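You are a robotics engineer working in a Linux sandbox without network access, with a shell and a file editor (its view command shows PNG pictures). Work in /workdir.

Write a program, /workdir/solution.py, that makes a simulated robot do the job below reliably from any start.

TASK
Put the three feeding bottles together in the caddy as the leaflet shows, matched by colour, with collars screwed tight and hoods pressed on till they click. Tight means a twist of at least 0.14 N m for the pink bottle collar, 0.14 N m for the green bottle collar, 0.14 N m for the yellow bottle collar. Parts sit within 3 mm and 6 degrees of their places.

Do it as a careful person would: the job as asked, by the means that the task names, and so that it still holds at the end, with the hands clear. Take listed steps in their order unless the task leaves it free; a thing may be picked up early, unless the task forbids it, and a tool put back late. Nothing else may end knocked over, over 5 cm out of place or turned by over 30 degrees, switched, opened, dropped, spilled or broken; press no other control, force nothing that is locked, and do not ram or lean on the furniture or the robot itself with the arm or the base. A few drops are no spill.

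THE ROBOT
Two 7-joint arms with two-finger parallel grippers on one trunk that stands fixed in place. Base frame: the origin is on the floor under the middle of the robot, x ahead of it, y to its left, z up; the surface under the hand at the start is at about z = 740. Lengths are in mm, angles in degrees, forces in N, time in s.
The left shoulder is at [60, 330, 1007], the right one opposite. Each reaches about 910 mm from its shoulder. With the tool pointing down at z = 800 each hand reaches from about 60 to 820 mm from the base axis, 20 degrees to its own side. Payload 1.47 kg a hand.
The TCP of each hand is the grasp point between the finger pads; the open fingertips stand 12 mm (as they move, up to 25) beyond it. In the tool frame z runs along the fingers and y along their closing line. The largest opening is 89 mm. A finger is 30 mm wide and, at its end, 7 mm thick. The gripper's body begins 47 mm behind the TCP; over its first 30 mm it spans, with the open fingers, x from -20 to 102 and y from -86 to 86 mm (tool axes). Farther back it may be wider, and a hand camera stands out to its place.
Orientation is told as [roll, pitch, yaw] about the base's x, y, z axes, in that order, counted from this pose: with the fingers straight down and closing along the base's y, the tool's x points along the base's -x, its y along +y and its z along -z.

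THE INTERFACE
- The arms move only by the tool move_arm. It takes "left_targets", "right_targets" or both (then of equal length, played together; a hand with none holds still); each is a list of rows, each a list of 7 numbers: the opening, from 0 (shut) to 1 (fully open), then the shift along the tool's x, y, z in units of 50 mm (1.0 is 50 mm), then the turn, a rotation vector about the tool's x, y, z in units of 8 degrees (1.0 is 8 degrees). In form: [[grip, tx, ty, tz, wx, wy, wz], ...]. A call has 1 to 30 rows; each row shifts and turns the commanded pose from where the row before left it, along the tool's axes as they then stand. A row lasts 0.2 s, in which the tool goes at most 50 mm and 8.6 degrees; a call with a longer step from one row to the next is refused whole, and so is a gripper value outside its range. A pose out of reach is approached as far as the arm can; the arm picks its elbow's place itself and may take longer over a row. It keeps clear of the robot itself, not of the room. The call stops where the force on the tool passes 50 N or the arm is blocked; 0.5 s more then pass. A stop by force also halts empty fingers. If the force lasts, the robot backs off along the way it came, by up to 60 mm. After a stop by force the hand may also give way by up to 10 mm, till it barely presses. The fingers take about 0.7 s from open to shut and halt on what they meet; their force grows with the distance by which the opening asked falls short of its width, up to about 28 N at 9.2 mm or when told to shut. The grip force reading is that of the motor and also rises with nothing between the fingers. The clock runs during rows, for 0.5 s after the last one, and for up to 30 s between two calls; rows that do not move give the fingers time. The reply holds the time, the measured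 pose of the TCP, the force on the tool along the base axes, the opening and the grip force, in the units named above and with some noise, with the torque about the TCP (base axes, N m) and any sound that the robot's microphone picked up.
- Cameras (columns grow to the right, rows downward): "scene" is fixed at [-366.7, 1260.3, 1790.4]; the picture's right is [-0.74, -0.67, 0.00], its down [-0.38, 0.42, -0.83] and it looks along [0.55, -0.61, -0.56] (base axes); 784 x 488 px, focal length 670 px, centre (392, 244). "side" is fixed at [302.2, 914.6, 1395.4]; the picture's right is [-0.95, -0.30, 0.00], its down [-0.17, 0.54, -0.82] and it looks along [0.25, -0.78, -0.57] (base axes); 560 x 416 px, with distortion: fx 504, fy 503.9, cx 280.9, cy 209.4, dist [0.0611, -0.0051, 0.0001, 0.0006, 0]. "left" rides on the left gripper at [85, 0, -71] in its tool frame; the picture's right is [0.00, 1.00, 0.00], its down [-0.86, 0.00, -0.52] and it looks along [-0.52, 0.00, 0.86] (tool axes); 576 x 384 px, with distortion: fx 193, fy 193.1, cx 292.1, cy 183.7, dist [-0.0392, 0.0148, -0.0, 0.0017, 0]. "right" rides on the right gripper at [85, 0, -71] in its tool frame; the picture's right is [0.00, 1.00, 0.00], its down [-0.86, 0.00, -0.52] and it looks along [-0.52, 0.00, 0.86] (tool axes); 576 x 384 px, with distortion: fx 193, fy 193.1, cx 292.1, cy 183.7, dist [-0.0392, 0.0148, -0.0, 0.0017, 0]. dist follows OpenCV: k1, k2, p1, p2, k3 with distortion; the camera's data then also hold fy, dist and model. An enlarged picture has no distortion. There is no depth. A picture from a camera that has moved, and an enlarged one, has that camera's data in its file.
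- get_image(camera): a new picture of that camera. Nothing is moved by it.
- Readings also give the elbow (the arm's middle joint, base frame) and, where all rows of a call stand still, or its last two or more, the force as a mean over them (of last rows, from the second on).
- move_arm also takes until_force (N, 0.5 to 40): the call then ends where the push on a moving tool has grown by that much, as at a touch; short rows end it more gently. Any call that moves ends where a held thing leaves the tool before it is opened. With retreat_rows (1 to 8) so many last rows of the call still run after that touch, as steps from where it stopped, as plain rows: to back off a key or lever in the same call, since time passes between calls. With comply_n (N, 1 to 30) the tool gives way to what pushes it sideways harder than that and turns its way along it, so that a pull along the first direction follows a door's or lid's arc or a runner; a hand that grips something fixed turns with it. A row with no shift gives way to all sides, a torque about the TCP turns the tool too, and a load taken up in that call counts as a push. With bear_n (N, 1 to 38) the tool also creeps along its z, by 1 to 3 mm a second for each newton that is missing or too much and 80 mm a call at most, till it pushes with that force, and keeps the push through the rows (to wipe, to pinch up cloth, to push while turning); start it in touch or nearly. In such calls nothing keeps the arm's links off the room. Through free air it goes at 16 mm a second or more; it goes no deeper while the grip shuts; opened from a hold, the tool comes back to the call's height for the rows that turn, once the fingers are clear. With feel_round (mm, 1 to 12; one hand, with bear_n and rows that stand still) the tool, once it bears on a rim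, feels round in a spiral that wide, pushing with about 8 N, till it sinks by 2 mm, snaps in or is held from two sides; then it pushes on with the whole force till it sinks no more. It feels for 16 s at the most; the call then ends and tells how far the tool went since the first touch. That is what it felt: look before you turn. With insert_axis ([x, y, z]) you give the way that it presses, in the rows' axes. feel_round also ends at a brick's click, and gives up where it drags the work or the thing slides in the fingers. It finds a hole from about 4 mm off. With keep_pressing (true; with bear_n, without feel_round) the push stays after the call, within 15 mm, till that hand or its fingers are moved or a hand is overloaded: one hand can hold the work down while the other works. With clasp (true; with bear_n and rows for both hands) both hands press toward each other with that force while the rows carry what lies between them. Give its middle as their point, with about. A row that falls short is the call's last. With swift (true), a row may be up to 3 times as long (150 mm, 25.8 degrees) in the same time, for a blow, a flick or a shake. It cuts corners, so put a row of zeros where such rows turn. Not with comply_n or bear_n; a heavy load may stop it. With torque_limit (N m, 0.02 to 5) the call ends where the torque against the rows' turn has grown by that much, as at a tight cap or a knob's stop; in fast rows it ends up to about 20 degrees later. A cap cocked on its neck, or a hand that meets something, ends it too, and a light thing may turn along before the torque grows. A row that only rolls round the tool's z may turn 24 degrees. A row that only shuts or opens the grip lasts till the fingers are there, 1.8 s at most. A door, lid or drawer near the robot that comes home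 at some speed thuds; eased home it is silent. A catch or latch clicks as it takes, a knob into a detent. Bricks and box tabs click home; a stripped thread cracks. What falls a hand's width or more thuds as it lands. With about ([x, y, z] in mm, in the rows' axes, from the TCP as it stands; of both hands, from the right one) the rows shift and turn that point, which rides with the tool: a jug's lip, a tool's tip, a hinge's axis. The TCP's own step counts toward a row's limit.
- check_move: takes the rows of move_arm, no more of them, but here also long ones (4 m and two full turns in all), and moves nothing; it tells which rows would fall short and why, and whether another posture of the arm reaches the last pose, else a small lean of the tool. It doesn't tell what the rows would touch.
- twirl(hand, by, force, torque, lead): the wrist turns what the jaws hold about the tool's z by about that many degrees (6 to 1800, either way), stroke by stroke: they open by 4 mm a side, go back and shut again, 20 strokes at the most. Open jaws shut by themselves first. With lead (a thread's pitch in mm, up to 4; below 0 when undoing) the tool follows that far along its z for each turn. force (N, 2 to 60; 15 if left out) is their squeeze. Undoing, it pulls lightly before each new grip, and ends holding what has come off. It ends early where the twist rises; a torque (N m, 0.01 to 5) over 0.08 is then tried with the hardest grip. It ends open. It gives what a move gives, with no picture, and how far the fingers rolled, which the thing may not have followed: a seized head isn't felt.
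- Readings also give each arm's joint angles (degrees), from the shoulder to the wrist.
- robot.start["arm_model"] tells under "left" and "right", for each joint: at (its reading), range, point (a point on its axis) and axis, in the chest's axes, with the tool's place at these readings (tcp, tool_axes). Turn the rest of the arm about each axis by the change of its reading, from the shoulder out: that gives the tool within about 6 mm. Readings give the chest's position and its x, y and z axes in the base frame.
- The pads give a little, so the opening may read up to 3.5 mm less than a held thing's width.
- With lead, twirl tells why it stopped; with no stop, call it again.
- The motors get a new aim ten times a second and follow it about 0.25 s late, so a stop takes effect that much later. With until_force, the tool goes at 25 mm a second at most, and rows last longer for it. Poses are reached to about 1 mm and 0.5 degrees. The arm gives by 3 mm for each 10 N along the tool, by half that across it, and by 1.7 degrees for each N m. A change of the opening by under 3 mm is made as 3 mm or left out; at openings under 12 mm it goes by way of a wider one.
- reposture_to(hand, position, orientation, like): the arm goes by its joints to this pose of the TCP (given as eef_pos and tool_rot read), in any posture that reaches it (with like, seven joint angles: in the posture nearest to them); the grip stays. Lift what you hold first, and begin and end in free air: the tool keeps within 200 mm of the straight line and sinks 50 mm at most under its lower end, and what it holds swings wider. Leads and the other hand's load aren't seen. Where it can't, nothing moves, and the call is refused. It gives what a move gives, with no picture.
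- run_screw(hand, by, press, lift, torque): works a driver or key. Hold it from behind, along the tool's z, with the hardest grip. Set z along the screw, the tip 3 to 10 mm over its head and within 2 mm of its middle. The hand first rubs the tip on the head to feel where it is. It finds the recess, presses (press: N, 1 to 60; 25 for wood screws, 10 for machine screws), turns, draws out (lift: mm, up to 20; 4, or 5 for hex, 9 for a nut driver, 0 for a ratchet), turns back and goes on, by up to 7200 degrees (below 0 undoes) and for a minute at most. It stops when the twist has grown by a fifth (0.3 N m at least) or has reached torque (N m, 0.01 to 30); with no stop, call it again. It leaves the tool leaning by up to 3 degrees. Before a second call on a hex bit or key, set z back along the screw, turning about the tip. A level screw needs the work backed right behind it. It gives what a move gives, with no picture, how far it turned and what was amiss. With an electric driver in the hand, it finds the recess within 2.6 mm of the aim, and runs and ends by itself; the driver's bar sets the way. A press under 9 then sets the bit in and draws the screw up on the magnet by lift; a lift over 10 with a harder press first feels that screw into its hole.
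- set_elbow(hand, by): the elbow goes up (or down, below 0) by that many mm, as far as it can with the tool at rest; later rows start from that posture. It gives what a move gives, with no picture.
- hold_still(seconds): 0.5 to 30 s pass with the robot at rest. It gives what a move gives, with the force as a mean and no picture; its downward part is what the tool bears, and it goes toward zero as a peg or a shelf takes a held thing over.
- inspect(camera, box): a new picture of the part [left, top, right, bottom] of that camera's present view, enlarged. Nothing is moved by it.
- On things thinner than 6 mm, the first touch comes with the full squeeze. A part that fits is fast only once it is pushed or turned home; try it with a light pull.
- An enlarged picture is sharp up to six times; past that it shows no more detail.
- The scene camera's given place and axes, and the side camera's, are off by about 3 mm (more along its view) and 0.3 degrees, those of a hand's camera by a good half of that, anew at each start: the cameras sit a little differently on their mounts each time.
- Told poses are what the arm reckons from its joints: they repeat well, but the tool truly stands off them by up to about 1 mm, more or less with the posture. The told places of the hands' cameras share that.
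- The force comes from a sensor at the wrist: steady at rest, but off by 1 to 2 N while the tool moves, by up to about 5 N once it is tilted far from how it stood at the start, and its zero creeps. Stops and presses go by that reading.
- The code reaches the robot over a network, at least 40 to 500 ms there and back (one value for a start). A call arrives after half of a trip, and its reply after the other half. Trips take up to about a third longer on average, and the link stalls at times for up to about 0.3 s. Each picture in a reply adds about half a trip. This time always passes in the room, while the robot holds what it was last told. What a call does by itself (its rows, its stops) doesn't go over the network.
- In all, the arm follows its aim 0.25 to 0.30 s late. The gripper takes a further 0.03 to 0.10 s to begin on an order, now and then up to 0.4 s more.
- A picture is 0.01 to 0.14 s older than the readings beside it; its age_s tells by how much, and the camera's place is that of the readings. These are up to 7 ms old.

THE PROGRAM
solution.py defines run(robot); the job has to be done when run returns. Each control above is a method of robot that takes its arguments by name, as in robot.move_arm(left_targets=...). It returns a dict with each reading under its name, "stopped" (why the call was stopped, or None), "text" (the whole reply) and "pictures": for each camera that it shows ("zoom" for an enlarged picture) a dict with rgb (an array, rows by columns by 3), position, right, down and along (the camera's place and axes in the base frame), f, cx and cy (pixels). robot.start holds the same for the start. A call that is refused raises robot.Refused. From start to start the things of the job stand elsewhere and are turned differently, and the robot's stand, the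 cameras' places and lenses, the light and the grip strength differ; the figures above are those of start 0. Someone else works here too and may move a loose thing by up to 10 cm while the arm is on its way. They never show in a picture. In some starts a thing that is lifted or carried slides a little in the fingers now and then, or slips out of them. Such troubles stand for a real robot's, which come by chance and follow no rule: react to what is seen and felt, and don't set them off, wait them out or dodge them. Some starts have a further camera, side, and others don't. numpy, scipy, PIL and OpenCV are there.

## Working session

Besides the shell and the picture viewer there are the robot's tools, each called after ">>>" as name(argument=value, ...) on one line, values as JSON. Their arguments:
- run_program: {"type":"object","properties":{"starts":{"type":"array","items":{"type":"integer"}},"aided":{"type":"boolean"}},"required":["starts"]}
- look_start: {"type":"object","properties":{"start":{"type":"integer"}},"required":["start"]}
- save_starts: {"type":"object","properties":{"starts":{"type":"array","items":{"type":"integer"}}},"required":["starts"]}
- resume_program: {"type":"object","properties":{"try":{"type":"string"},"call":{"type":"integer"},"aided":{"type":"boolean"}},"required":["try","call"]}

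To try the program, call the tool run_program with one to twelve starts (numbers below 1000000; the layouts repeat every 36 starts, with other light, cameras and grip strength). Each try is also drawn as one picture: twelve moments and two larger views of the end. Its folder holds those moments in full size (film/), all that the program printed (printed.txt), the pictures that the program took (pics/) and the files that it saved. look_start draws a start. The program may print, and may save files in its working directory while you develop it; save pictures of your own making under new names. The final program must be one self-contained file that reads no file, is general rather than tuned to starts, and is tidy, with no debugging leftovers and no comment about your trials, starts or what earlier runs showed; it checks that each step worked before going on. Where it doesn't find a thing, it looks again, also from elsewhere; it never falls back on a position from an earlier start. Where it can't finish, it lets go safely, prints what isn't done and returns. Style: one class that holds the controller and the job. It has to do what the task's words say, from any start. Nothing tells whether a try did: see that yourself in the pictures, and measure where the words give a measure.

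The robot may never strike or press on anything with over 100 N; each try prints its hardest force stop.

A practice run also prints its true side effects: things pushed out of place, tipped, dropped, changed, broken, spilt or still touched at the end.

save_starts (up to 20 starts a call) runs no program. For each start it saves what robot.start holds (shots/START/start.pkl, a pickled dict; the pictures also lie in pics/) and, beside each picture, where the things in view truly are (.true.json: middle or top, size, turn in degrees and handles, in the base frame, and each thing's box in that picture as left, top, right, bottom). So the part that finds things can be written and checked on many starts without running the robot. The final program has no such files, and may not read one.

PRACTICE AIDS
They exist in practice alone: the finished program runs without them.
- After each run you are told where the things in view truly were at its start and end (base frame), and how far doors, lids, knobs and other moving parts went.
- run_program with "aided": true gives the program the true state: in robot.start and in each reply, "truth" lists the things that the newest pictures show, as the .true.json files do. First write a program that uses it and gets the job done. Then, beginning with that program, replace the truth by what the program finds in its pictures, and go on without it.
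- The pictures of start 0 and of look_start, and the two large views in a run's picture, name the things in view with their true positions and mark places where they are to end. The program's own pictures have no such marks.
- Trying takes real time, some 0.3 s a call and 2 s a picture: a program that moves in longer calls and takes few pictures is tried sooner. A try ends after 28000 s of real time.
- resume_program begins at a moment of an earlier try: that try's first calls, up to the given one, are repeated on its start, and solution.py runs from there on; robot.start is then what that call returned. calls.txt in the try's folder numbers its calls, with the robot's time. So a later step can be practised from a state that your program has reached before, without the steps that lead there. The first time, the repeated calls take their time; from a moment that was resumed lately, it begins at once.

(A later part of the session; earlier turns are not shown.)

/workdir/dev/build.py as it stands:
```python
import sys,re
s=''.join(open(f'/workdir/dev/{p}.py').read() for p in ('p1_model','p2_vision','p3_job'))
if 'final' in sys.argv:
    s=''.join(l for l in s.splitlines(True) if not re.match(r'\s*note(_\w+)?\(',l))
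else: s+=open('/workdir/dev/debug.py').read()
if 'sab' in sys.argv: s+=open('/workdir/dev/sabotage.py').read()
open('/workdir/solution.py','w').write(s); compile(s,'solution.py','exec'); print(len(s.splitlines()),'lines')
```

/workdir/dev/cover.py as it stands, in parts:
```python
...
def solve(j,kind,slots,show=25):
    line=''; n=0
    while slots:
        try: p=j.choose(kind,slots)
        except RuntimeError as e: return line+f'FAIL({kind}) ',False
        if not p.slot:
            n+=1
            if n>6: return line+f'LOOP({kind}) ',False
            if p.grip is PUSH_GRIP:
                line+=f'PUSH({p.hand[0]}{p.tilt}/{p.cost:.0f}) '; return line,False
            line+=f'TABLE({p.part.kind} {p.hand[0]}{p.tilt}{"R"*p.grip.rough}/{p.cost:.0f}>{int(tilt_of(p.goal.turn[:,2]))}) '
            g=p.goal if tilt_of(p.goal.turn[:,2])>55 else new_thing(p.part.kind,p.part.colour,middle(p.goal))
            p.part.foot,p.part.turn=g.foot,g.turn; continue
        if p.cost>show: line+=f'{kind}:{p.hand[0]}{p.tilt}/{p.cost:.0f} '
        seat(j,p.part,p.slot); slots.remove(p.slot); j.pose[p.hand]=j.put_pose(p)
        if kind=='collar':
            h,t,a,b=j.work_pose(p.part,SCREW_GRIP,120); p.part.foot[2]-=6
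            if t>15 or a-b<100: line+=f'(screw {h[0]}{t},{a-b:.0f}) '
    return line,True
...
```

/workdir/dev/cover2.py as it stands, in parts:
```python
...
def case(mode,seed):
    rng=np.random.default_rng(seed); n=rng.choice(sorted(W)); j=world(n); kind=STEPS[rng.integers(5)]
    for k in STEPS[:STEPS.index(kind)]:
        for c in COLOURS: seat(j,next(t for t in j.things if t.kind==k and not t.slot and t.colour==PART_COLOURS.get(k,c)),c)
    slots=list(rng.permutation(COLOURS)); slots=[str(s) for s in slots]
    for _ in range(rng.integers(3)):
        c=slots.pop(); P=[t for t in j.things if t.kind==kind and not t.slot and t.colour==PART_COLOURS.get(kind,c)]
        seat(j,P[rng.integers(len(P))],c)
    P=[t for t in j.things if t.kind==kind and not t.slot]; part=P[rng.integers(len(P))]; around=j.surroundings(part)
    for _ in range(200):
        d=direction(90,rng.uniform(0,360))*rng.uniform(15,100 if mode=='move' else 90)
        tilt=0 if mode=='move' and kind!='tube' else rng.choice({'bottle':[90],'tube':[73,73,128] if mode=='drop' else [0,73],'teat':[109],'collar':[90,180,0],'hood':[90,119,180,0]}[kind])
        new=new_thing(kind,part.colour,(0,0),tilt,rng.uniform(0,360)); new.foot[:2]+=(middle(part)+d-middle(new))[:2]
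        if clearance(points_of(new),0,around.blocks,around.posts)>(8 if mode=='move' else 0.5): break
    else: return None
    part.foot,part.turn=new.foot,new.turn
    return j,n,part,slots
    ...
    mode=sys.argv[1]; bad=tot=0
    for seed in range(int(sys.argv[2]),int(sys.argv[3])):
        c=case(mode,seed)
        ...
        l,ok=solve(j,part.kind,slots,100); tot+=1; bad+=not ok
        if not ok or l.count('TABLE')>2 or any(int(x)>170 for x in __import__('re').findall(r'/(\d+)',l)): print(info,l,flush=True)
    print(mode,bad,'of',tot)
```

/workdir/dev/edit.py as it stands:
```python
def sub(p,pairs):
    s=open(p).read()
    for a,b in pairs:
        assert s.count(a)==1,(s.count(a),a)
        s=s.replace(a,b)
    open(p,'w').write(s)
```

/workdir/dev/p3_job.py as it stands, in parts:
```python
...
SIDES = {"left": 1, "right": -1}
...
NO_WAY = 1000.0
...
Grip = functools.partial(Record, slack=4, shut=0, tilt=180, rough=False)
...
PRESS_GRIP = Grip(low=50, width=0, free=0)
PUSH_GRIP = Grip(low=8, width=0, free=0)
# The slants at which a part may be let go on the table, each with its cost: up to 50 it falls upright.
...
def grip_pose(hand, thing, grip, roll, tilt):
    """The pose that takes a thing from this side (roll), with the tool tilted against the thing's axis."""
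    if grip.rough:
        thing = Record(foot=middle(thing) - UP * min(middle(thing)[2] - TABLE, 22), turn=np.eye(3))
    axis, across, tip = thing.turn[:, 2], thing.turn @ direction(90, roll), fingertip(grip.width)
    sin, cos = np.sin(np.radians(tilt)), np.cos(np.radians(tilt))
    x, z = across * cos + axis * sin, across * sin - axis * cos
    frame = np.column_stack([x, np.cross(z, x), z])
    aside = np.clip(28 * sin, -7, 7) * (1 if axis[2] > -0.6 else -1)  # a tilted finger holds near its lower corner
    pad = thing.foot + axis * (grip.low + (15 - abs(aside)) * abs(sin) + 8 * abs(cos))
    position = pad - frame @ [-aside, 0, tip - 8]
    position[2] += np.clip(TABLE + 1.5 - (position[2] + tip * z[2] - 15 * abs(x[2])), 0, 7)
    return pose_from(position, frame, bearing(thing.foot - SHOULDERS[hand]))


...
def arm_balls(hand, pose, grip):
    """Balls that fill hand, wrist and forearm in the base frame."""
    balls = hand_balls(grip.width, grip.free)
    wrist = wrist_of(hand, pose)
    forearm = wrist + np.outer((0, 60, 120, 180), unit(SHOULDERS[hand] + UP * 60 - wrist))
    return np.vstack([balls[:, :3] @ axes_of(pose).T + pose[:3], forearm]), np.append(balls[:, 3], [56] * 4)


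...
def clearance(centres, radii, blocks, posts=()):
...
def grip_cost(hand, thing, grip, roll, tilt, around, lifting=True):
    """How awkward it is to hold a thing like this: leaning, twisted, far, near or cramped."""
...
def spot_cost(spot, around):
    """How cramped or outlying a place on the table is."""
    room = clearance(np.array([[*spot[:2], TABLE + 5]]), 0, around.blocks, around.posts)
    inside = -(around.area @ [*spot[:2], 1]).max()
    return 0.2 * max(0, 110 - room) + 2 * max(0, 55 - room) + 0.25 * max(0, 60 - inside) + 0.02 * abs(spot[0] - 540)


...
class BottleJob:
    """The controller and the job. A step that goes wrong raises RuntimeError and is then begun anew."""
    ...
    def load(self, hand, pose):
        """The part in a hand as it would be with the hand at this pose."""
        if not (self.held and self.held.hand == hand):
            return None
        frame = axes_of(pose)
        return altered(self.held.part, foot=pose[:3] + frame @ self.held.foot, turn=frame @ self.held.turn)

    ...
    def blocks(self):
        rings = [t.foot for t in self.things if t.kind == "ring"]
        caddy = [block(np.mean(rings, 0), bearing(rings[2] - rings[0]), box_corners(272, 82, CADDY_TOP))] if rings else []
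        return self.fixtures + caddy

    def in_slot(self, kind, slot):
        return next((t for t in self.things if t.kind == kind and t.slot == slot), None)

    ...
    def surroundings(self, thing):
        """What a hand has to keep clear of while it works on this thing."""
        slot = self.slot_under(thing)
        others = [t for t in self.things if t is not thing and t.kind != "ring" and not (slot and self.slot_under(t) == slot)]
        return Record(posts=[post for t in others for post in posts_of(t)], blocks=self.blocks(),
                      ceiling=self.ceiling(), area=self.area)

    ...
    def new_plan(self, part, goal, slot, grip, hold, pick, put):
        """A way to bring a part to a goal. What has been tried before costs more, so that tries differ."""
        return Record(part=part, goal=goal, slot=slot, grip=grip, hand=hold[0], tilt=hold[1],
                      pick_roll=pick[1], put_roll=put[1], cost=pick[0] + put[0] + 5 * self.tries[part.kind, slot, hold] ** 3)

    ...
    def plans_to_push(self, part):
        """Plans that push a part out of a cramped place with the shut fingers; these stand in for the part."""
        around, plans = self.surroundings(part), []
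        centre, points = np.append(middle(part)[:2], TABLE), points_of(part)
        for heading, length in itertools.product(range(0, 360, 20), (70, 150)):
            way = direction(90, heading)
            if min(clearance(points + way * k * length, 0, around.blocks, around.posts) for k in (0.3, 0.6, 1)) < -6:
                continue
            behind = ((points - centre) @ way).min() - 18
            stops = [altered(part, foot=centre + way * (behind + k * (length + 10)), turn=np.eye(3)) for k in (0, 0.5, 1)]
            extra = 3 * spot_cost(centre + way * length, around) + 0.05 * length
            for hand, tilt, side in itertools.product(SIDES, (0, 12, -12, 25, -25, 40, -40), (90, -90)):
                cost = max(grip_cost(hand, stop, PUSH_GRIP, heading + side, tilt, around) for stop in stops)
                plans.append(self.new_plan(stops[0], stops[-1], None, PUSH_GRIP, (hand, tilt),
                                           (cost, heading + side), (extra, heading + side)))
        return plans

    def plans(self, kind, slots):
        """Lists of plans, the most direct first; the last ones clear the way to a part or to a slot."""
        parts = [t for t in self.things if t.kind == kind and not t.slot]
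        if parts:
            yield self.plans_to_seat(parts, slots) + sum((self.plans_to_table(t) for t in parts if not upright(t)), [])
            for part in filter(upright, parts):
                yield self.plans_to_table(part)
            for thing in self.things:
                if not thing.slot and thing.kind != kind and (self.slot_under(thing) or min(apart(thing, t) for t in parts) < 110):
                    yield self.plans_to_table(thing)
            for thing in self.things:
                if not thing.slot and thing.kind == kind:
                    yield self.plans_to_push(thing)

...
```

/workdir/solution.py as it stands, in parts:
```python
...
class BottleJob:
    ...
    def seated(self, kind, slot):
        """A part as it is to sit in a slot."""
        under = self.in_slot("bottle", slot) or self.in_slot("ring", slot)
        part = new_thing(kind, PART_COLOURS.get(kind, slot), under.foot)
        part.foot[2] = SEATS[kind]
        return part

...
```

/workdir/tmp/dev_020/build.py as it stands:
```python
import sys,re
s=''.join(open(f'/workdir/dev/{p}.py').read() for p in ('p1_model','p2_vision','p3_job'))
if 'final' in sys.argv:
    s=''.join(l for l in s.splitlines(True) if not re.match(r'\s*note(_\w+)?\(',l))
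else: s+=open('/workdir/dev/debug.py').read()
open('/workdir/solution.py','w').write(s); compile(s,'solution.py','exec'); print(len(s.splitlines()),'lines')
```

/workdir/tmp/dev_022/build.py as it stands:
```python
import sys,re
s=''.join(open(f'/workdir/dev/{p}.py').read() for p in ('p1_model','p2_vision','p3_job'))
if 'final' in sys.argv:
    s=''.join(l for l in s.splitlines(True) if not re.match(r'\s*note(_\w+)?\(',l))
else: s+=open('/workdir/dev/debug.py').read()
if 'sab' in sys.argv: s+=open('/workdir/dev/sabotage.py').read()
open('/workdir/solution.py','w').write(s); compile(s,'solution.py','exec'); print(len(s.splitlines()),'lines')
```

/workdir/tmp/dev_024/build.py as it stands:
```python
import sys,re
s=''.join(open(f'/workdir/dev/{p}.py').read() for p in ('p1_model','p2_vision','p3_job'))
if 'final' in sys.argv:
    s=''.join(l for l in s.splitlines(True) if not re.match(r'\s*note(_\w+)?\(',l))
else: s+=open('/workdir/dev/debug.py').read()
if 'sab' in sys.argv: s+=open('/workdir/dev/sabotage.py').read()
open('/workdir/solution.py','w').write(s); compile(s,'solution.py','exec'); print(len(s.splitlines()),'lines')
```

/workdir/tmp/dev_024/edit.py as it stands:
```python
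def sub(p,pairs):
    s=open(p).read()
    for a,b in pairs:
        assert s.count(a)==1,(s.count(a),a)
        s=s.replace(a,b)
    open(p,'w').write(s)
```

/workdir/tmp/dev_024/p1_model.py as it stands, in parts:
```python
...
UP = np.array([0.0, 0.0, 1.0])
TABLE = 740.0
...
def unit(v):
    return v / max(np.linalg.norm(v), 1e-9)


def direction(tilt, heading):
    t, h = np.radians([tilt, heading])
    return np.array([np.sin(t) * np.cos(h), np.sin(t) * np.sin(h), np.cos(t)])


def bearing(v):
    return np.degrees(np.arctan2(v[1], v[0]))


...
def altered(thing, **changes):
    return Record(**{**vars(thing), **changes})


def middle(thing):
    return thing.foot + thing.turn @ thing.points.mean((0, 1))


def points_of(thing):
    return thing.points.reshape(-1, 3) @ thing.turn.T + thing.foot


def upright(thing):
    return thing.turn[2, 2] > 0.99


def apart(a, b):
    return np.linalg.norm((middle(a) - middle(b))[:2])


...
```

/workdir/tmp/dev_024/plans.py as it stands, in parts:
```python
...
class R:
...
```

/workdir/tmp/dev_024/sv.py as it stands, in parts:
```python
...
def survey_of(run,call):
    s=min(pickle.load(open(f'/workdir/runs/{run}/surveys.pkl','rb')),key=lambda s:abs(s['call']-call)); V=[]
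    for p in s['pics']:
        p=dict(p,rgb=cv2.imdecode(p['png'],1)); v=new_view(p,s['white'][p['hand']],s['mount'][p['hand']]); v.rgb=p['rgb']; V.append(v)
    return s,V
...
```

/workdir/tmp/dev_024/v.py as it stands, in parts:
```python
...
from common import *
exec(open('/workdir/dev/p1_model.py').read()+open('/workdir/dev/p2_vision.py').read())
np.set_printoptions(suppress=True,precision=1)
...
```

```bash
cd /workdir; for s in 145 171 166 144; do echo == $s; grep -E "SURVEY|PLAN|PRINT|LOST|check|^#[0-9]+       " runs/025_start$s/log.txt | cut -c1-200 | awk -v s=$s '{ if ((s==145||s==171) && /is in sight/) {n++; if(n>1) exit}; print }' | grep -v -E "PLAN (collar|hood|bottle).*-> (pink|green|yellow) (left|right) (0|8|15) " ; done; grep LOST runs/024*/log.txt; cat tmp/cv3.txt
```

```text
== 145
#23 SURVEY t 35.50 15 of 15
#75 LOST bottle foot [568.7, 136.2, 895.6] from [744.4, 268.9, 829.2] t 137.20
#75 PRINT Setback: a part has slipped out of the fingers
#100 SURVEY t 169.40 13 of 13
#100       bottle yellow [976.0, 428.0, 767.0] tilt 89 to -61 ([(0.41, 0), (0.82, 89)], 0.82, 89)
#100       tube blue [686.0, 91.0, 744.0] tilt 73 to -25 ([(0.27, 0), (0.81, 73), (0.59, 128), (0.55, 180)], 0.82, 71)
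#100 PRINT Setback: no bottle is in sight and within reach
#121 SURVEY t 222.10 13 of 13
#121       bottle yellow [977.0, 428.0, 767.0] tilt 89 to -63 ([(0.41, 0), (0.81, 89)], 0.81, 89)
#121       tube blue [686.0, 92.0, 744.0] tilt 73 to -26 ([(0.28, 0), (0.81, 73), (0.59, 128), (0.55, 180)], 0.81, 73)
== 171
#25 SURVEY t 48.40 15 of 15
#48 PLAN bottle green -> green left 22 22.13 [775.7, 111.5, 740.0] 0 [22.0, -0.8, -2.0] [21.1, 6.2, 16.4] t 112.60
#69 PLAN bottle yellow -> yellow left 34 26.35 [838.1, 199.1, 740.0] 0 [33.5, -5.6, -9.5] [33.5, 6.0, 10.1] t 146.80
#92 PLAN tube blue -> yellow right 0 3.53 [629.1, -261.6, 740.0] 0 [0.0, 0.0, 6.9] [0.0, 0.0, 19.8] t 189.90
#112 PLAN tube blue -> green right 34 17.00 [799.8, -68.0, 740.0] 0 [32.0, 11.3, 19.5] [30.3, 15.5, 27.1] t 218.20
#130 PLAN tube blue -> pink right 42 25.15 [892.3, -189.7, 740.0] 0 [41.4, 7.0, 9.6] [35.0, 23.2, 33.6] t 248.10
#152 PLAN teat yellow -> yellow right 0 2.12 [556.7, -460.6, 740.0] 0 [0.0, -0.0, -14.7] [0.0, 0.0, 19.9] t 280.10
#171 PLAN teat yellow -> pink left 15 7.50 [551.9, -174.5, 740.0] 0 [10.5, -10.7, -45.7] [14.0, -5.5, -21.4] t 314.70
#181 LOST teat foot [636.9, -11.3, 940.0] from [555.5, -176.2, 773.8] t 334.10
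#181 PRINT Setback: a part has slipped out of the fingers
#205 SURVEY t 370.40 8 of 8
#205       teat yellow [621.0, -115.0, 758.0] tilt 109 to 64 ([(0.71, 0), (0.77, 109)], 0.77, 106)
#206 PLAN teat yellow -> green right 15 7.50 [719.0, -401.5, 740.0] 0 [14.9, -1.6, -6.2] [13.4, 6.8, 27.1] t 370.40
#227 PRINT Setback: no teat is in sight and within reach
#248 SURVEY t 455.20 7 of 7
#248       teat yellow [622.0, -115.0, 758.0] tilt 109 to 66 ([(0.73, 0), (0.79, 109)], 0.8, 110)
== 166
#22 SURVEY t 43.80 15 of 15
#22       tube blue [525.0, -147.0, 744.0] tilt 73 to -179 ([(0.31, 0), (0.82, 73), (0.57, 128), (0.59, 180)], 0.85, 72)
#86 PLAN tube blue -> green right 0 0.00 [414.8, 173.3, 740.0] 0 [0.0, 0.0, 54.8] [0.0, 0.0, 48.4] t 189.20
#92 PRINT Setback: a tube is not where it was
#115 SURVEY t 238.10 12 of 12
#115       tube blue [412.0, 178.0, 744.0] tilt 73 to 137 ([(0.37, 0), (0.81, 73), (0.63, 127), (0.63, 180)], 0.82, 71)
#115       tube blue [525.0, -146.0, 744.0] tilt 73 to 179 ([(0.34, 0), (0.84, 73), (0.6, 128), (0.63, 180)], 0.86, 71)
#116 PLAN tube blue -> pink right 0 0.00 [443.5, -348.9, 740.0] 0 [0.0, -0.0, -2.8] [0.0, 0.0, 57.2] t 238.10
#138 PLAN tube blue -> yellow left 50 28.74 [525.4, -146.4, 743.8] 73 [23.0, -0.1, -180.3] [43.3, -25.0, -30.0] t 309.80
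#157 PLAN tube blue -> ([541.0, 252.0, 744.0], 72) left -73 50.90 [412.1, 177.7, 743.8] 73 [0.0, 0.0, -42.2] [-0.0, -0.0, 75.7] t 345.70
#190 SURVEY t 414.40 10 of 10
#190       tube blue [541.0, 250.0, 744.0] tilt 73 to -97 ([(0.39, 0), (0.85, 73), (0.72, 128), (0.66, 180)], 0.87, 70)
#191 PLAN tube blue -> green right -55 34.90 [541.1, 250.2, 743.8] 73 [2.2, 17.9, 82.9] [-17.4, 52.2, -71.6] t 414.40
#210 PLAN teat yellow -> yellow right 0 0.45 [471.7, -72.8, 740.0] 0 [0.0, 0.0, 17.0] [0.0, 0.0, 41.2] t 467.30
#229 PLAN teat yellow -> green left 0 2.42 [621.1, 76.6, 740.0] 0 [0.0, 0.0, 50.7] [0.0, -0.0, -35.3] t 502.80
#250 PLAN teat yellow -> pink right 8 5.03 [629.6, -79.2, 740.0] 0 [7.3, 3.2, 23.8] [4.3, 6.7, 57.1] t 538.50
#354 LOST collar foot [357.7, 56.8, 938.8] from [416.3, -276.3, 764.9] t 744.10
#354 PRINT Setback: a part has slipped out of the fingers
#378 SURVEY t 788.10 5 of 5
#453 PLAN collar green -> green left 22 12.10 [287.5, -382.3, 740.0] 0 [6.7, -21.0, -72.3] [18.0, -12.7, -35.3] t 941.70
#462 LOST collar foot [467.9, -142.5, 939.5] from [290.3, -381.8, 768.9] t 960.00
#462 PRINT Setback: a part has slipped out of the fingers
#485 SURVEY t 998.00 4 of 4
#485       collar green [406.0, -124.0, 760.0] tilt 180 to 45 ([(0.79, 0), (0.49, 89), (0.84, 180)], 0.85, 179)
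#486 PLAN collar green -> ([404.0, -260.0, 766.0], 90) left 150 145.57 [405.9, -124.1, 760.0] 180 [29.0, 7.8, -165.0] [30.2, -51.8, -59.7] t 998.00
#521 SURVEY t 1080.90 4 of 4
#521       collar green [411.0, -272.0, 766.0] tilt 89 to -58 ([(0.53, 0), (0.82, 89), (0.53, 180)], 0.82, 90)
#522 PLAN collar green -> ([403.0, -95.0, 760.0], 50) right 90 74.65 [410.7, -271.7, 765.5] 89 [0.0, -0.0, -58.1] [33.0, 22.6, 34.4] t 1080.90
#556 SURVEY t 1164.20 4 of 4
#755 SURVEY t 1509.50 0 of 0
#757 PRINT All three bottles are put together.
== 144
#24 SURVEY t 41.90 15 of 15
#68 PLAN bottle pink -> pink left 22 12.34 [673.4, 519.6, 740.0] 0 [21.0, 6.5, 17.2] [21.5, -4.6, -12.2] t 137.00
#90 PLAN tube blue -> green left 8 4.00 [611.1, -37.8, 740.0] 0 [6.7, -4.4, -33.7] [7.7, -2.0, -14.5] t 171.70
#111 PLAN tube blue -> yellow right 22 16.33 [742.2, -132.5, 740.0] 0 [22.0, 0.4, 1.1] [16.2, 14.9, 42.5] t 206.70
#120 LOST tube foot [473.7, 45.3, 910.7] from [743.7, -130.9, 824.7] t 221.50
#120 PRINT Setback: a part has slipped out of the fingers
#144 SURVEY t 257.00 11 of 11
#144       tube blue [462.0, -359.0, 744.0] tilt 73 to -101 ([(0.44, 0), (0.87, 73), (0.73, 128), (0.63, 180)], 0.87, 73)
#145 PLAN tube blue -> yellow right 34 17.00 [725.3, 85.6, 740.0] 0 [28.8, 18.0, 32.0] [25.1, 23.0, 42.5] t 257.00
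#164 PLAN tube blue -> pink right 55 30.41 [461.6, -358.9, 743.8] 73 [3.5, 17.7, -101.2] [45.3, 31.2, 34.6] t 306.80
#184 PLAN teat yellow -> yellow left 0 0.45 [501.5, 255.7, 740.0] 0 [0.0, 0.0, 5.4] [0.0, -0.0, -17.3] t 350.90
#205 PLAN teat yellow -> green left 0 2.01 [445.6, 51.0, 740.0] 0 [0.0, -0.0, -35.9] [0.0, -0.0, -14.5] t 376.80
#211 PRINT Setback: a teat is not where it was
#233 SURVEY t 420.40 8 of 8
#234 PLAN teat yellow -> green left 8 4.00 [410.6, -13.4, 740.0] 0 [5.7, -5.6, -44.4] [7.7, -2.0, -14.5] t 420.40
#253 PLAN teat yellow -> pink left 22 16.54 [501.5, 180.0, 740.0] 0 [9.7, -19.7, -63.8] [21.5, -4.7, -12.3] t 462.40
#414 PLAN collar pink -> pink left 22 11.42 [468.1, -127.9, 740.0] 0 [14.6, -16.4, -48.3] [21.5, -4.7, -12.4] t 755.40
#592 PLAN hood pink -> pink left 22 12.54 [688.8, 401.1, 740.0] 0 [21.9, 2.5, 6.5] [21.5, -4.7, -12.4] t 1067.00
#648 SURVEY t 1146.60 0 of 0
#650 PRINT All three bottles are put together.
runs/024_start128/log.txt:#218 LOST collar foot [532.6, -215.1, 938.7] from [447.3, -462.6, 764.0] t 315.70
81 L3 teat [ 815. -285.] t109 h16 gap 31: TABLE(teat r22R/129>109) TABLE(teat r-110/154>109) TABLE(teat l120/172>42) 
89 L30 teat [828.  -9.] t109 h-36 gap 3: FAIL(teat) 
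91 L27 tube [ 874. -116.] t73 h102 gap 32: TABLE(tube r38R/268>73) 
103 L21 tube [ 602. -187.] t128 h104 gap 7: TABLE(tube r8R/173>128) TABLE(tube l-100/90>73) 
143 L32 teat [ 428. -120.] t109 h45 gap 5: PUSH(r40/226) 
157 L3 tube [673. 172.] t73 h-101 gap 12: TABLE(tube r90/64>73) TABLE(tube l0R/175>73) 
161 L34 teat [ 718. -169.] t109 h-166 gap 25: TABLE(teat r0R/117>109) TABLE(teat l-110/144>108) TABLE(teat l100/110>42) 
171 L28 bottle [812. 147.] t90 h-108 gap 7: PUSH(l25/87) 
214 L2 bottle [781. 166.] t90 h-28 gap 9: TABLE(bottle l110/173>90) 
231 L9 teat [801.  83.] t109 h68 gap 23: TABLE(teat l26R/138>108) TABLE(teat l120/159>109) TABLE(teat l82/106>42) 
233 L5 bottle [832. 425.] t90 h5 gap 4: PUSH(l40/120) 
237 L28 teat [822. -27.] t109 h17 gap 24: TABLE(teat r34R/213>109) TABLE(teat l100/123>42) 
245 L34 teat [ 755. -185.] t109 h178 gap 28: TABLE(teat r-100/112>108) TABLE(teat l-110/144>108) TABLE(teat l100/110>42) 
drop 4 of 200
```

View /workdir/runs/025_start145/film.png

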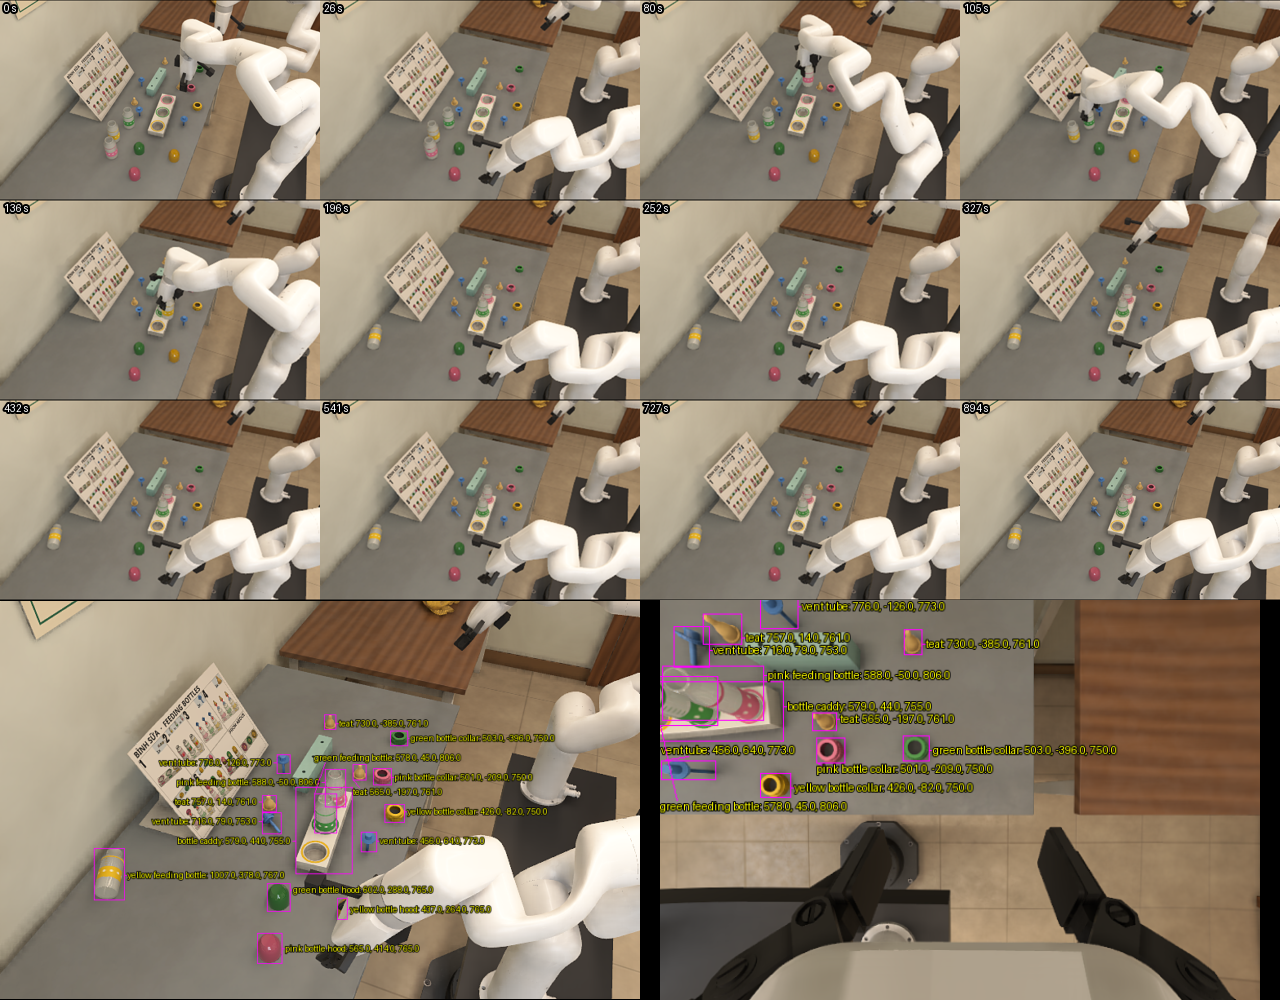

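```bash
cd /workdir && python - <<'EOF'
import sys; sys.path.insert(0,'dev')
from edit import sub
sub('dev/cover2.py',[
("""        d=direction(90,rng.uniform(0,360))*rng.uniform(15,100 if mode=='move' else 90)
""","""        d=direction(90,rng.uniform(0,360))*rng.uniform(15,100 if mode=='move' else 90)
        if mode=='wall': d=j.in_slot('ring','green').foot+direction(90,rng.uniform(0,360))*rng.uniform(50,190)-middle(part)
"""),
("""        if clearance(points_of(new),0,around.blocks,around.posts)>(8 if mode=='move' else 0.5): break
""","""        gap=clearance(points_of(new),0,around.blocks,around.posts)
        if gap>(8 if mode=='move' else -0.5) and (mode!='wall' or clearance(points_of(new),0,around.blocks)<6): break
"""),
("for _ in range(200):","for _ in range(600):"),
("[73,73,128] if mode=='drop'","[73,73,128] if mode!='move'"),
("'collar':[90,180,0]","'collar':[180,0,0]"),
])
sub('dev/cover.py',[
("""                line+=f'PUSH({p.hand[0]}{p.tilt}/{p.cost:.0f}) '; return line,False
""","""                line+=f'PUSH({p.hand[0]}{p.tilt}/{p.cost:.0f}) '
                t=min((t for t in j.things if t.kind==p.part.kind and not t.slot),key=lambda t:np.linalg.norm(middle(t)-p.part.foot))
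                d=p.goal.foot-p.part.foot; t.foot=t.foot+d-unit(d)*10; continue
"""),])
EOF
(timeout 570 python dev/cover2.py wall 0 50 > tmp/cv1.txt 2>&1 &) ; timeout 570 python dev/cover2.py wall 50 100 > tmp/cv2.txt 2>&1; cat tmp/cv1.txt tmp/cv2.txt | cut -c1-170
```

```text
1 L17 teat [497. -69.] t109 h-48 gap 1: FAIL(teat) 
3 L29 bottle [ 573. -169.] t90 h37 gap 2: TABLE(bottle l-90/108>89) TABLE(bottle r-90/114>90) TABLE(bottle l100/149>90) 
9 L15 hood [611.  64.] t180 h99 gap 4: TABLE(hood l165/236>89) TABLE(hood l64/77>11) 
10 L27 hood [752.  80.] t119 h-153 gap 5: FAIL(hood) 
12 L22 tube [441. 138.] t73 h-85 gap 0: TABLE(tube r-8R/193>73) 
14 L5 hood [623. 299.] t90 h-134 gap -0: TABLE(hood l55R/237>90) TABLE(hood l82/78>24) 
19 L21 teat [463.  -3.] t109 h23 gap 3: TABLE(collar l0/36>0) FAIL(teat) 
20 L32 tube [556. -52.] t128 h52 gap 1: FAIL(tube) 
22 L27 tube [765.  49.] t73 h-31 gap 1: TABLE(tube l100/234>73) 
23 L1 collar [ 597. -122.] t180 h-155 gap 4: TABLE(collar r165/222>90) TABLE(collar r90/67>50) 
25 L18 bottle [ 676. -129.] t90 h-132 gap 6: PUSH(r12/393) bottle:r82/119 
26 L31 teat [660.  65.] t109 h180 gap 2: FAIL(teat) 
28 L23 hood [ 571. -146.] t180 h115 gap 2: TABLE(hood r165/174>90) TABLE(hood r73/80>24) 
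30 L3 tube [541.  35.] t73 h86 gap 3: TABLE(tube r55R/199>73) 
36 L13 bottle [476. 154.] t90 h174 gap 0: TABLE(hood l8/68>0) PUSH(l-12/168) PUSH(l0/180) PUSH(l12/124) 
39 L35 teat [457. 165.] t109 h83 gap 2: TABLE(teat r55R/241>109) TABLE(teat l90/83>42) 
42 L3 collar [671.  27.] t0 h-0 gap 1: FAIL(collar) 
45 L33 teat [628. 105.] t109 h-107 gap 1: TABLE(teat l-8R/195>109) TABLE(teat l90/80>42) 
47 L3 collar [546. 147.] t180 h-131 gap -0: TABLE(hood r0/31>0) TABLE(hood l0/59>0) TABLE(collar r-120/149>89) TABLE(collar r90/73>50) 
48 L4 tube [515. -17.] t73 h-74 gap 3: TABLE(tube l-8R/182>73) 
51 L13 hood [508.   9.] t180 h-78 gap 2: TABLE(hood l165/215>90) TABLE(hood l82/80>25) 
54 L11 tube [727. 137.] t73 h-121 gap 4: FAIL(tube) 
58 L18 tube [ 556. -196.] t73 h99 gap 5: TABLE(tube r0R/177>73) 
59 L28 teat [711.  85.] t109 h106 gap 0: FAIL(teat) 
61 L15 tube [602. 128.] t73 h-110 gap 5: TABLE(tube l-8R/214>73) 
63 L16 teat [479. 110.] t109 h-79 gap 5: FAIL(teat) 
67 L28 teat [604. 175.] t109 h82 gap 2: TABLE(hood l0/41>0) FAIL(teat) 
69 L1 teat [513. 175.] t109 h71 gap -0: TABLE(teat r-8R/201>108) TABLE(teat r90/87>42) 
72 L34 hood [677.  49.] t180 h-49 gap 2: TABLE(hood l-120/172>89) TABLE(hood l82/78>25) 
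73 L29 teat [730.  38.] t109 h61 gap 3: FAIL(teat) 
75 L23 tube [569. -90.] t73 h-120 gap 2: FAIL(tube) 
77 L2 collar [795. -43.] t180 h-30 gap 1: FAIL(collar) 
78 L26 teat [551.  23.] t109 h115 gap 4: PUSH(r40/329) TABLE(teat l-110/148>109) TABLE(teat r-110/192>109) TABLE(teat r90/120>42) 
80 L32 collar [438.   2.] t180 h-18 gap -0: TABLE(collar r-120/174>90) TABLE(collar r90/77>50) 
81 L2 teat [693.  -9.] t109 h-23 gap 3: FAIL(teat) 
82 L25 hood [438. -66.] t90 h-35 gap -0: TABLE(hood r-110/204>90) TABLE(hood r73/85>25) 
87 L22 teat [529.  -7.] t109 h-7 gap 4: TABLE(teat l0R/172>108) TABLE(teat l90/81>42) 
88 L18 tube [508. -42.] t73 h-90 gap 1: TABLE(tube l55R/259>73) 
89 L30 teat [536.   5.] t109 h-33 gap 1: TABLE(collar r26/47>24) FAIL(teat) 
91 L26 tube [535.  24.] t73 h39 gap 3: TABLE(teat r0/37>0) FAIL(tube) 
wall 10 of 50
```

```bash
cd /workdir && python - <<'EOF'
import sys; sys.path.insert(0,'dev')
from edit import sub
s=open('dev/p3_job.py').read()
a=s.index("        for heading, length in itertools.product(range(0, 360, 20), (70, 150)):"); b=s.index("    def plans(self, kind, slots):")
s=s[:a]+'''        for heading, length, aside in itertools.product(range(0, 360, 10), (70, 130, 190), (0, -6, 6, -11, 11)):
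            way = direction(90, heading)
            start = centre + way * (((points - centre) @ way).min() - 16) + direction(90, heading + 90) * aside
            stops = [altered(part, foot=start + way * k * (length + 8), turn=np.eye(3)) for k in (0, 0.3, 0.6, 1)]
            if (clearance(np.array([stop.foot for stop in stops]), 9, around.blocks, around.posts) < 0
                    or clearance(np.vstack([points[::7] + way * k * length for k in (0.3, 0.6, 1)]), 0, around.blocks, around.posts) < -6):
                continue
            extra = 3 * spot_cost(centre + way * length, around) + 0.05 * length + 2 * abs(aside)
            for hand, tilt, roll in itertools.product(SIDES, (0, 12, -12, 25, -25, 40, -40), (heading + 90, heading - 90)):
                costs = (grip_cost(hand, stop, PUSH_GRIP, roll, tilt, around) for stop in stops)
                costs = list(itertools.takewhile(lambda cost: cost < NO_WAY, costs))
                if len(costs) == len(stops):
                    plans.append(self.new_plan(stops[0], stops[-1], None, PUSH_GRIP, (hand, tilt), (max(costs), roll), (extra, roll)))
        return plans

'''+s[b:]
open('dev/p3_job.py','w').write(s)
sub('dev/cover2.py',[("for seed in range(int(sys.argv[2]),int(sys.argv[3])):","for seed in range(int(sys.argv[2]),int(sys.argv[3])) if len(sys.argv)==4 else map(int,sys.argv[2:]):"),
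("if not ok or l.count","if len(sys.argv)>4 or not ok or l.count")])
EOF
python dev/build.py; python dev/replan.py 025_start171 248 teat; (timeout 500 python dev/cover2.py wall 1 10 19 20 26 42 54 59 > tmp/cv1.txt 2>&1 &) ; timeout 500 python dev/cover2.py wall 63 67 73 75 77 81 89 91 > tmp/cv2.txt 2>&1; sleep 30; cat tmp/cv1.txt tmp/cv2.txt | cut -c1-170
```

```text
1575 lines
   yellow [ 622. -115.  758.] 109 66
1 s
1 L17 teat [497. -69.] t109 h-48 gap 1: PUSH(l0/238) TABLE(teat l120/133>42) 
10 L27 hood [752.  80.] t119 h-153 gap 5: FAIL(hood) 
19 L21 teat [463.  -3.] t109 h23 gap 3: TABLE(collar l0/36>0) PUSH(r40/155) TABLE(teat l110/122>42) 
20 L32 tube [556. -52.] t128 h52 gap 1: PUSH(r-12/135) TABLE(tube r120/90>73) 
26 L31 teat [660.  65.] t109 h180 gap 2: PUSH(l0/327) TABLE(teat l-120/166>109) TABLE(teat l90/101>42) 
42 L3 collar [671.  27.] t0 h-0 gap 1: FAIL(collar) 
54 L11 tube [727. 137.] t73 h-121 gap 4: FAIL(tube) 
59 L28 teat [711.  85.] t109 h106 gap 0: FAIL(teat) 
wall 4 of 8
63 L16 teat [479. 110.] t109 h-79 gap 5: PUSH(l40/117) TABLE(teat l100/81>42) 
67 L28 teat [604. 175.] t109 h82 gap 2: TABLE(hood l0/41>0) PUSH(l40/217) TABLE(teat r0R/195>108) TABLE(teat r90/104>42) 
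73 L29 teat [730.  38.] t109 h61 gap 3: FAIL(teat) 
75 L23 tube [569. -90.] t73 h-120 gap 2: PUSH(r-12/119) 
77 L2 collar [795. -43.] t180 h-30 gap 1: FAIL(collar) 
81 L2 teat [693.  -9.] t109 h-23 gap 3: FAIL(teat) 
89 L30 teat [536.   5.] t109 h-33 gap 1: TABLE(collar r26/47>24) PUSH(r40/190) TABLE(teat l0R/164>109) TABLE(teat l100/111>42) 
91 L26 tube [535.  24.] t73 h39 gap 3: TABLE(teat r0/37>0) PUSH(r-12/200) 
wall 3 of 8
```

```bash
cd /workdir && cat > tmp/t3.py <<'EOF'
import sys,time; sys.path.insert(0,'/workdir/dev')
from sv import *
from plans import R
run,call,kind=sys.argv[1],int(sys.argv[2]),sys.argv[3]
s,V=survey_of(run,call); j=BottleJob(R(load(0))); j.things=[altered(t) for t in s['things']]; j.fixtures=s['blocks'][:-1]
s0,_=survey_of(run,0); j.area=ConvexHull([t.foot[:2] for t in s0['things']]).equations
part=[t for t in j.things if t.kind==kind and not t.slot and not upright(t)][0]
print(middle(part).round(),bearing(part.turn[:,2]),[(t.kind,t.foot.round().tolist()) for t in j.things if t.kind in ('ring',) or (not t.slot and 0<apart(t,part)<200)], [b.corners[:,:2].round()[::2].tolist() for b in j.blocks()])
around=j.surroundings(part); centre, points = np.append(middle(part)[:2], TABLE), points_of(part)
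print('gap',clearance(points,0,around.blocks,around.posts))
out=[]
for heading,aside in itertools.product(range(0,360,10),(0,-6,6,-11,11)):
    way=direction(90,heading); length=70
    start = centre + way * (((points - centre) @ way).min() - 16) + direction(90, heading + 90) * aside
    stops = [altered(part, foot=start + way * k * (length + 8), turn=np.eye(3)) for k in (0, 0.3, 0.6, 1)]
    a=clearance(np.array([stop.foot for stop in stops]), 9, around.blocks, around.posts); b=clearance(np.vstack([points[::7] + way * k * length for k in (0.3, 0.6, 1)]), 0, around.blocks, around.posts)
    if a<0 or b<-6: continue
    for hand, tilt, roll in itertools.product(SIDES, (0, 12, -12, 25, -25, 40, -40), (heading + 90, heading - 90)):
        w=[]
        for stop in stops:
            pose=grip_pose(hand,stop,PUSH_GRIP,roll,tilt); C,Rr=arm_balls(hand,pose,PUSH_GRIP)
            g=[clearance(c[None],r,around.blocks,around.posts) for c,r in zip(C,Rr)]; k=int(np.argmin(g)); w.append((round(g[k],1),C[k].round().tolist(),Rr[k],pose.round().tolist()))
        out.append((min(w),heading,aside,hand,tilt))
out.sort(reverse=True)
for o in out[:8]: print(o)
EOF
python tmp/t3.py 025_start171 248 teat; python dev/sv.py 025_start171 248 teat yellow
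```

```text
[630. -97. 752.] 66.45593131072937 [('ring', [685.0, 84.0, 770.0]), ('ring', [683.0, -11.0, 770.0]), ('ring', [682.0, -104.0, 770.0]), ('collar', [517.0, -73.0, 740.0])] [[[773.0, -324.0], [773.0, -124.0], [819.0, -324.0], [819.0, -124.0]], [[953.0, -227.0], [1105.0, -222.0], [1155.0, -220.0]], [[645.0, 126.0], [727.0, 125.0], [640.0, -146.0], [722.0, -147.0]]]
gap -0.5373256401165918
((np.float64(0.4), [636.0, -145.0, 768.0], np.float64(3.8), [614.0, -140.0, 777.0, 40.0, -0.0, 0.0]), 270, -11, 'right', 40)
((np.float64(0.4), [636.0, -145.0, 768.0], np.float64(3.8), [614.0, -140.0, 777.0, 40.0, -0.0, 0.0]), 270, -11, 'left', 40)
((np.float64(0.4), [636.0, -145.0, 768.0], np.float64(3.8), [614.0, -141.0, 777.0, 40.0, 0.0, 0.0]), 90, 11, 'right', 40)
((np.float64(0.4), [636.0, -145.0, 768.0], np.float64(3.8), [614.0, -141.0, 777.0, 40.0, 0.0, 0.0]), 90, 11, 'left', 40)
((np.float64(-0.5), [637.0, -145.0, 757.0], np.float64(3.8), [621.0, -140.0, 775.0, 12.0, -0.0, 180.0]), 270, -11, 'right', -12)
((np.float64(-0.5), [637.0, -145.0, 757.0], np.float64(3.8), [621.0, -140.0, 775.0, 12.0, -0.0, -180.0]), 270, -11, 'left', -12)
((np.float64(-0.5), [637.0, -145.0, 757.0], np.float64(3.8), [621.0, -141.0, 775.0, 12.0, -0.0, 180.0]), 90, 11, 'right', -12)
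((np.float64(-0.5), [637.0, -145.0, 757.0], np.float64(3.8), [621.0, -141.0, 775.0, 12.0, -0.0, -180.0]), 90, 11, 'left', -12)
```

View /workdir/tmp/m.png

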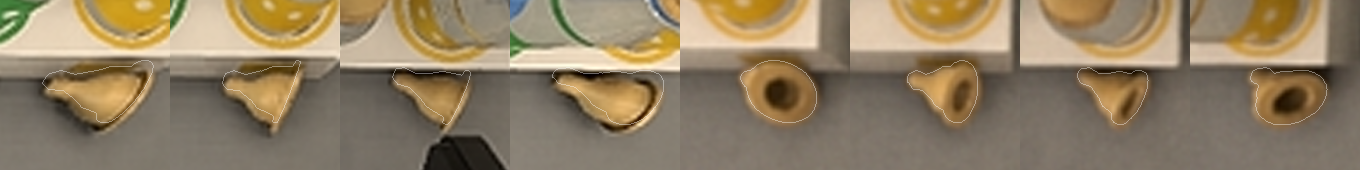

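```bash
cd /workdir && python - <<'EOF'
import sys; sys.path.insert(0,'dev')
from edit import sub
sub('dev/p1_model.py',[("""def upright(thing):""",'''def outline_middle(thing, heading):
    """The place on the table in the middle of a thing's outline, as measured along a heading and across it."""
    ways = np.array([direction(90, heading), direction(90, heading + 90)])
    spans = points_of(thing) @ ways.T
    return (spans.min(0) + spans.max(0)) / 2 @ ways + UP * TABLE


def upright(thing):''')])
sub('dev/p3_job.py',[
("""        thing = Record(foot=middle(thing) - UP * min(middle(thing)[2] - TABLE, 22), turn=np.eye(3))
""","""        thing = Record(foot=outline_middle(thing, roll) + UP * max(0, middle(thing)[2] - TABLE - 22), turn=np.eye(3))
"""),
("PUSH_GRIP = Grip(low=8,","PUSH_GRIP = Grip(low=5,"),
("""        centre, points = np.append(middle(part)[:2], TABLE), points_of(part)
""","""        points = points_of(part)[::7]
"""),
("""            way = direction(90, heading)
            start""","""            way, centre = direction(90, heading), outline_middle(part, heading)
            start"""),
("np.vstack([points[::7] + way","np.vstack([points + way"),
])
EOF
python dev/build.py; python dev/replan.py 025_start171 248 teat; python dev/replan.py 023_start10 800 teat; (timeout 500 python dev/cover2.py wall 1 10 19 20 26 42 54 59 > tmp/cv1.txt 2>&1 &) ; timeout 500 python dev/cover2.py wall 63 67 73 75 77 81 89 91 > tmp/cv2.txt 2>&1; sleep 30; cat tmp/cv1.txt tmp/cv2.txt | cut -c1-170
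```

```text
1582 lines
   yellow [ 622. -115.  758.] 109 66
teat None right 40 push 87 [ 612. -200.  740.] 0 0 [607. -62. 774.  40.  -0.  -0.] [ 607. -200.  774.   40.   -0.   -0.]
teat None left 40 push 91 [ 612. -200.  740.] 0 0 [607. -62. 774.  40.  -0.   0.] [ 607. -200.  774.   40.   -0.   -0.]
teat None right 40 push 94 [ 612. -260.  740.] 0 0 [607. -62. 774.  40.  -0.  -0.] [ 607. -260.  774.   40.   -0.    0.]
2 s
   yellow [ 564. -190.  759.] 108 27
1 s
1 L17 teat [497. -69.] t109 h-48 gap 1: TABLE(teat l-8R/189>109) TABLE(teat l90/79>42) 
10 L27 hood [752.  80.] t119 h-153 gap 5: FAIL(hood) 
19 L21 teat [463.  -3.] t109 h23 gap 3: TABLE(teat l-8R/201>109) TABLE(teat l100/96>42) 
20 L32 tube [556. -52.] t128 h52 gap 1: PUSH(r-12/150) TABLE(tube r120/90>73) 
26 L31 teat [660.  65.] t109 h180 gap 2: PUSH(l0/287) TABLE(teat l-120/166>109) TABLE(teat l90/101>42) 
42 L3 collar [671.  27.] t0 h-0 gap 1: FAIL(collar) 
54 L11 tube [727. 137.] t73 h-121 gap 4: PUSH(l12/273) TABLE(tube l0R/164>73) 
59 L28 teat [711.  85.] t109 h106 gap 0: FAIL(teat) 
wall 3 of 8
63 L16 teat [479. 110.] t109 h-79 gap 5: TABLE(teat l55R/178>109) TABLE(teat r-73/87>42) 
67 L28 teat [604. 175.] t109 h82 gap 2: TABLE(hood l0/41>0) PUSH(l40/199) TABLE(teat l100/148>42) 
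73 L29 teat [730.  38.] t109 h61 gap 3: FAIL(teat) 
75 L23 tube [569. -90.] t73 h-120 gap 2: TABLE(tube r-8R/207>73) 
77 L2 collar [795. -43.] t180 h-30 gap 1: FAIL(collar) 
81 L2 teat [693.  -9.] t109 h-23 gap 3: FAIL(teat) 
89 L30 teat [536.   5.] t109 h-33 gap 1: TABLE(teat r42R/228>109) TABLE(teat r90/89>42) 
91 L26 tube [535.  24.] t73 h39 gap 3: TABLE(tube l0R/173>73) 
wall 3 of 8
```

```bash
cd /workdir && cat > dev/resume_tail.py <<'EOF'


# ======== development: begins with some steps done
_follow = BottleJob.follow_caddy


def follow_caddy(self, views):
    first = not self.things
    _follow(self, views)
    for kind, slot in DONE if first else ():
        part = altered(self.seated(kind, slot), slot=slot)
        if kind == "tube":
            part.points, part.coloured = part.points[2:], part.coloured[2:]
        if kind == "collar":
            part.foot[2] -= 6
        self.things.append(part)
        self.done.add((kind, slot))


BottleJob.follow_caddy = follow_caddy
EOF
python dev/build.py && cat dev/resume_tail.py >> solution.py && echo 'DONE = [(k, c) for k in STEPS[:2] for c in COLOURS] + [("teat", "yellow")]
STEPS_ALL = STEPS
BottleJob.undone = lambda self: [(kind, slot) for kind in STEPS[:3] for slot in COLOURS if (kind, slot) not in self.done]
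PATIENCE = 7' >> solution.py; sed -n 178,184p runs/025_start171/calls.txt | cut -c1-150
```

```text
1582 lines
178 328.2 s move_arm
179 330.4 s move_arm
180 332.3 s move_arm
181 334.1 s move_arm
182 335.6 s move_arm
183 336.8 s move_arm
184 340.9 s move_arm
```

>>> resume_program(try="025_start171", call=182, aided=false)

```text
start 171: the program ran to its end; ended at 851 s after 211 calls; force stops 0; side effects: bot teat1 on the floor; picture: runs/026_start171/film.png
truly, at the start (base frame, mm): bottle caddy middle [684.0, -11.0, 755.0], turned -91.0 degrees; pink feeding bottle middle [599.0, 438.0, 800.0], turned -13.0 degrees; vent tube middle [801.0, -67.0, 773.0], turned 30.0 degrees; teat middle [559.0, -461.0, 761.0], turned 175.0 degrees; green feeding bottle middle [775.0, 110.0, 800.0], turned 13.0 degrees; vent tube middle [893.0, -190.0, 773.0], turned 107.0 degrees; teat middle [554.0, -175.0, 761.0], turned -103.0 degrees; yellow feeding bottle middle [839.0, 199.0, 800.0], turned -96.0 degrees; vent tube middle [630.0, -262.0, 773.0], turned 23.0 degrees; teat middle [721.0, -401.0, 761.0], turned -68.0 degrees; pink bottle collar middle [528.0, -278.0, 750.0], turned -141.0 degrees; pink bottle hood middle [683.0, 283.0, 765.0], turned -116.0 degrees; green bottle collar middle [519.0, -392.0, 750.0], turned -70.0 degrees; green bottle hood middle [666.0, 170.0, 765.0], turned -100.0 degrees; yellow bottle collar middle [517.0, -73.0, 750.0], turned -9.0 degrees; yellow bottle hood middle [527.0, 277.0, 765.0], turned -54.0 degrees
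truly, at the end (base frame, mm): bottle caddy middle [684.0, -11.0, 755.0], turned -91.0 degrees; pink feeding bottle middle [684.0, 84.0, 806.0], turned -45.0 degrees; vent tube middle [683.0, -11.0, 850.0], turned 37.0 degrees; teat middle [681.0, -105.0, 890.0], turned -148.0 degrees; green feeding bottle middle [683.0, -11.0, 806.0], turned 31.0 degrees; vent tube middle [686.0, 84.0, 850.0], turned 135.0 degrees; teat middle [-508.0, 1069.0, 11.0], turned -77.0 degrees; yellow feeding bottle middle [683.0, -105.0, 806.0], turned -77.0 degrees; vent tube middle [682.0, -105.0, 850.0], turned 36.0 degrees; teat middle [683.0, -10.0, 890.0], turned -42.0 degrees; pink bottle collar middle [528.0, -278.0, 750.0], turned -141.0 degrees; pink bottle hood middle [683.0, 283.0, 765.0], turned -116.0 degrees; green bottle collar middle [519.0, -392.0, 750.0], turned -70.0 degrees; green bottle hood middle [666.0, 170.0, 765.0], turned -100.0 degrees; yellow bottle collar middle [517.0, -73.0, 750.0], turned -9.0 degrees; yellow bottle hood middle [527.0, 277.0, 765.0], turned -54.0 degrees
Setback: a part has slipped out of the fingers
Setback: no teat is in sight and within reach
Setback: no teat is in sight and within reach
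Setback: no teat is in sight and within reach
Setback: no teat is in sight and within reach
Setback: no teat is in sight and within reach
Setback: no teat is in sight and within reach
Setback: no teat is in sight and within reach
Not done: the teat of the pink bottle
```

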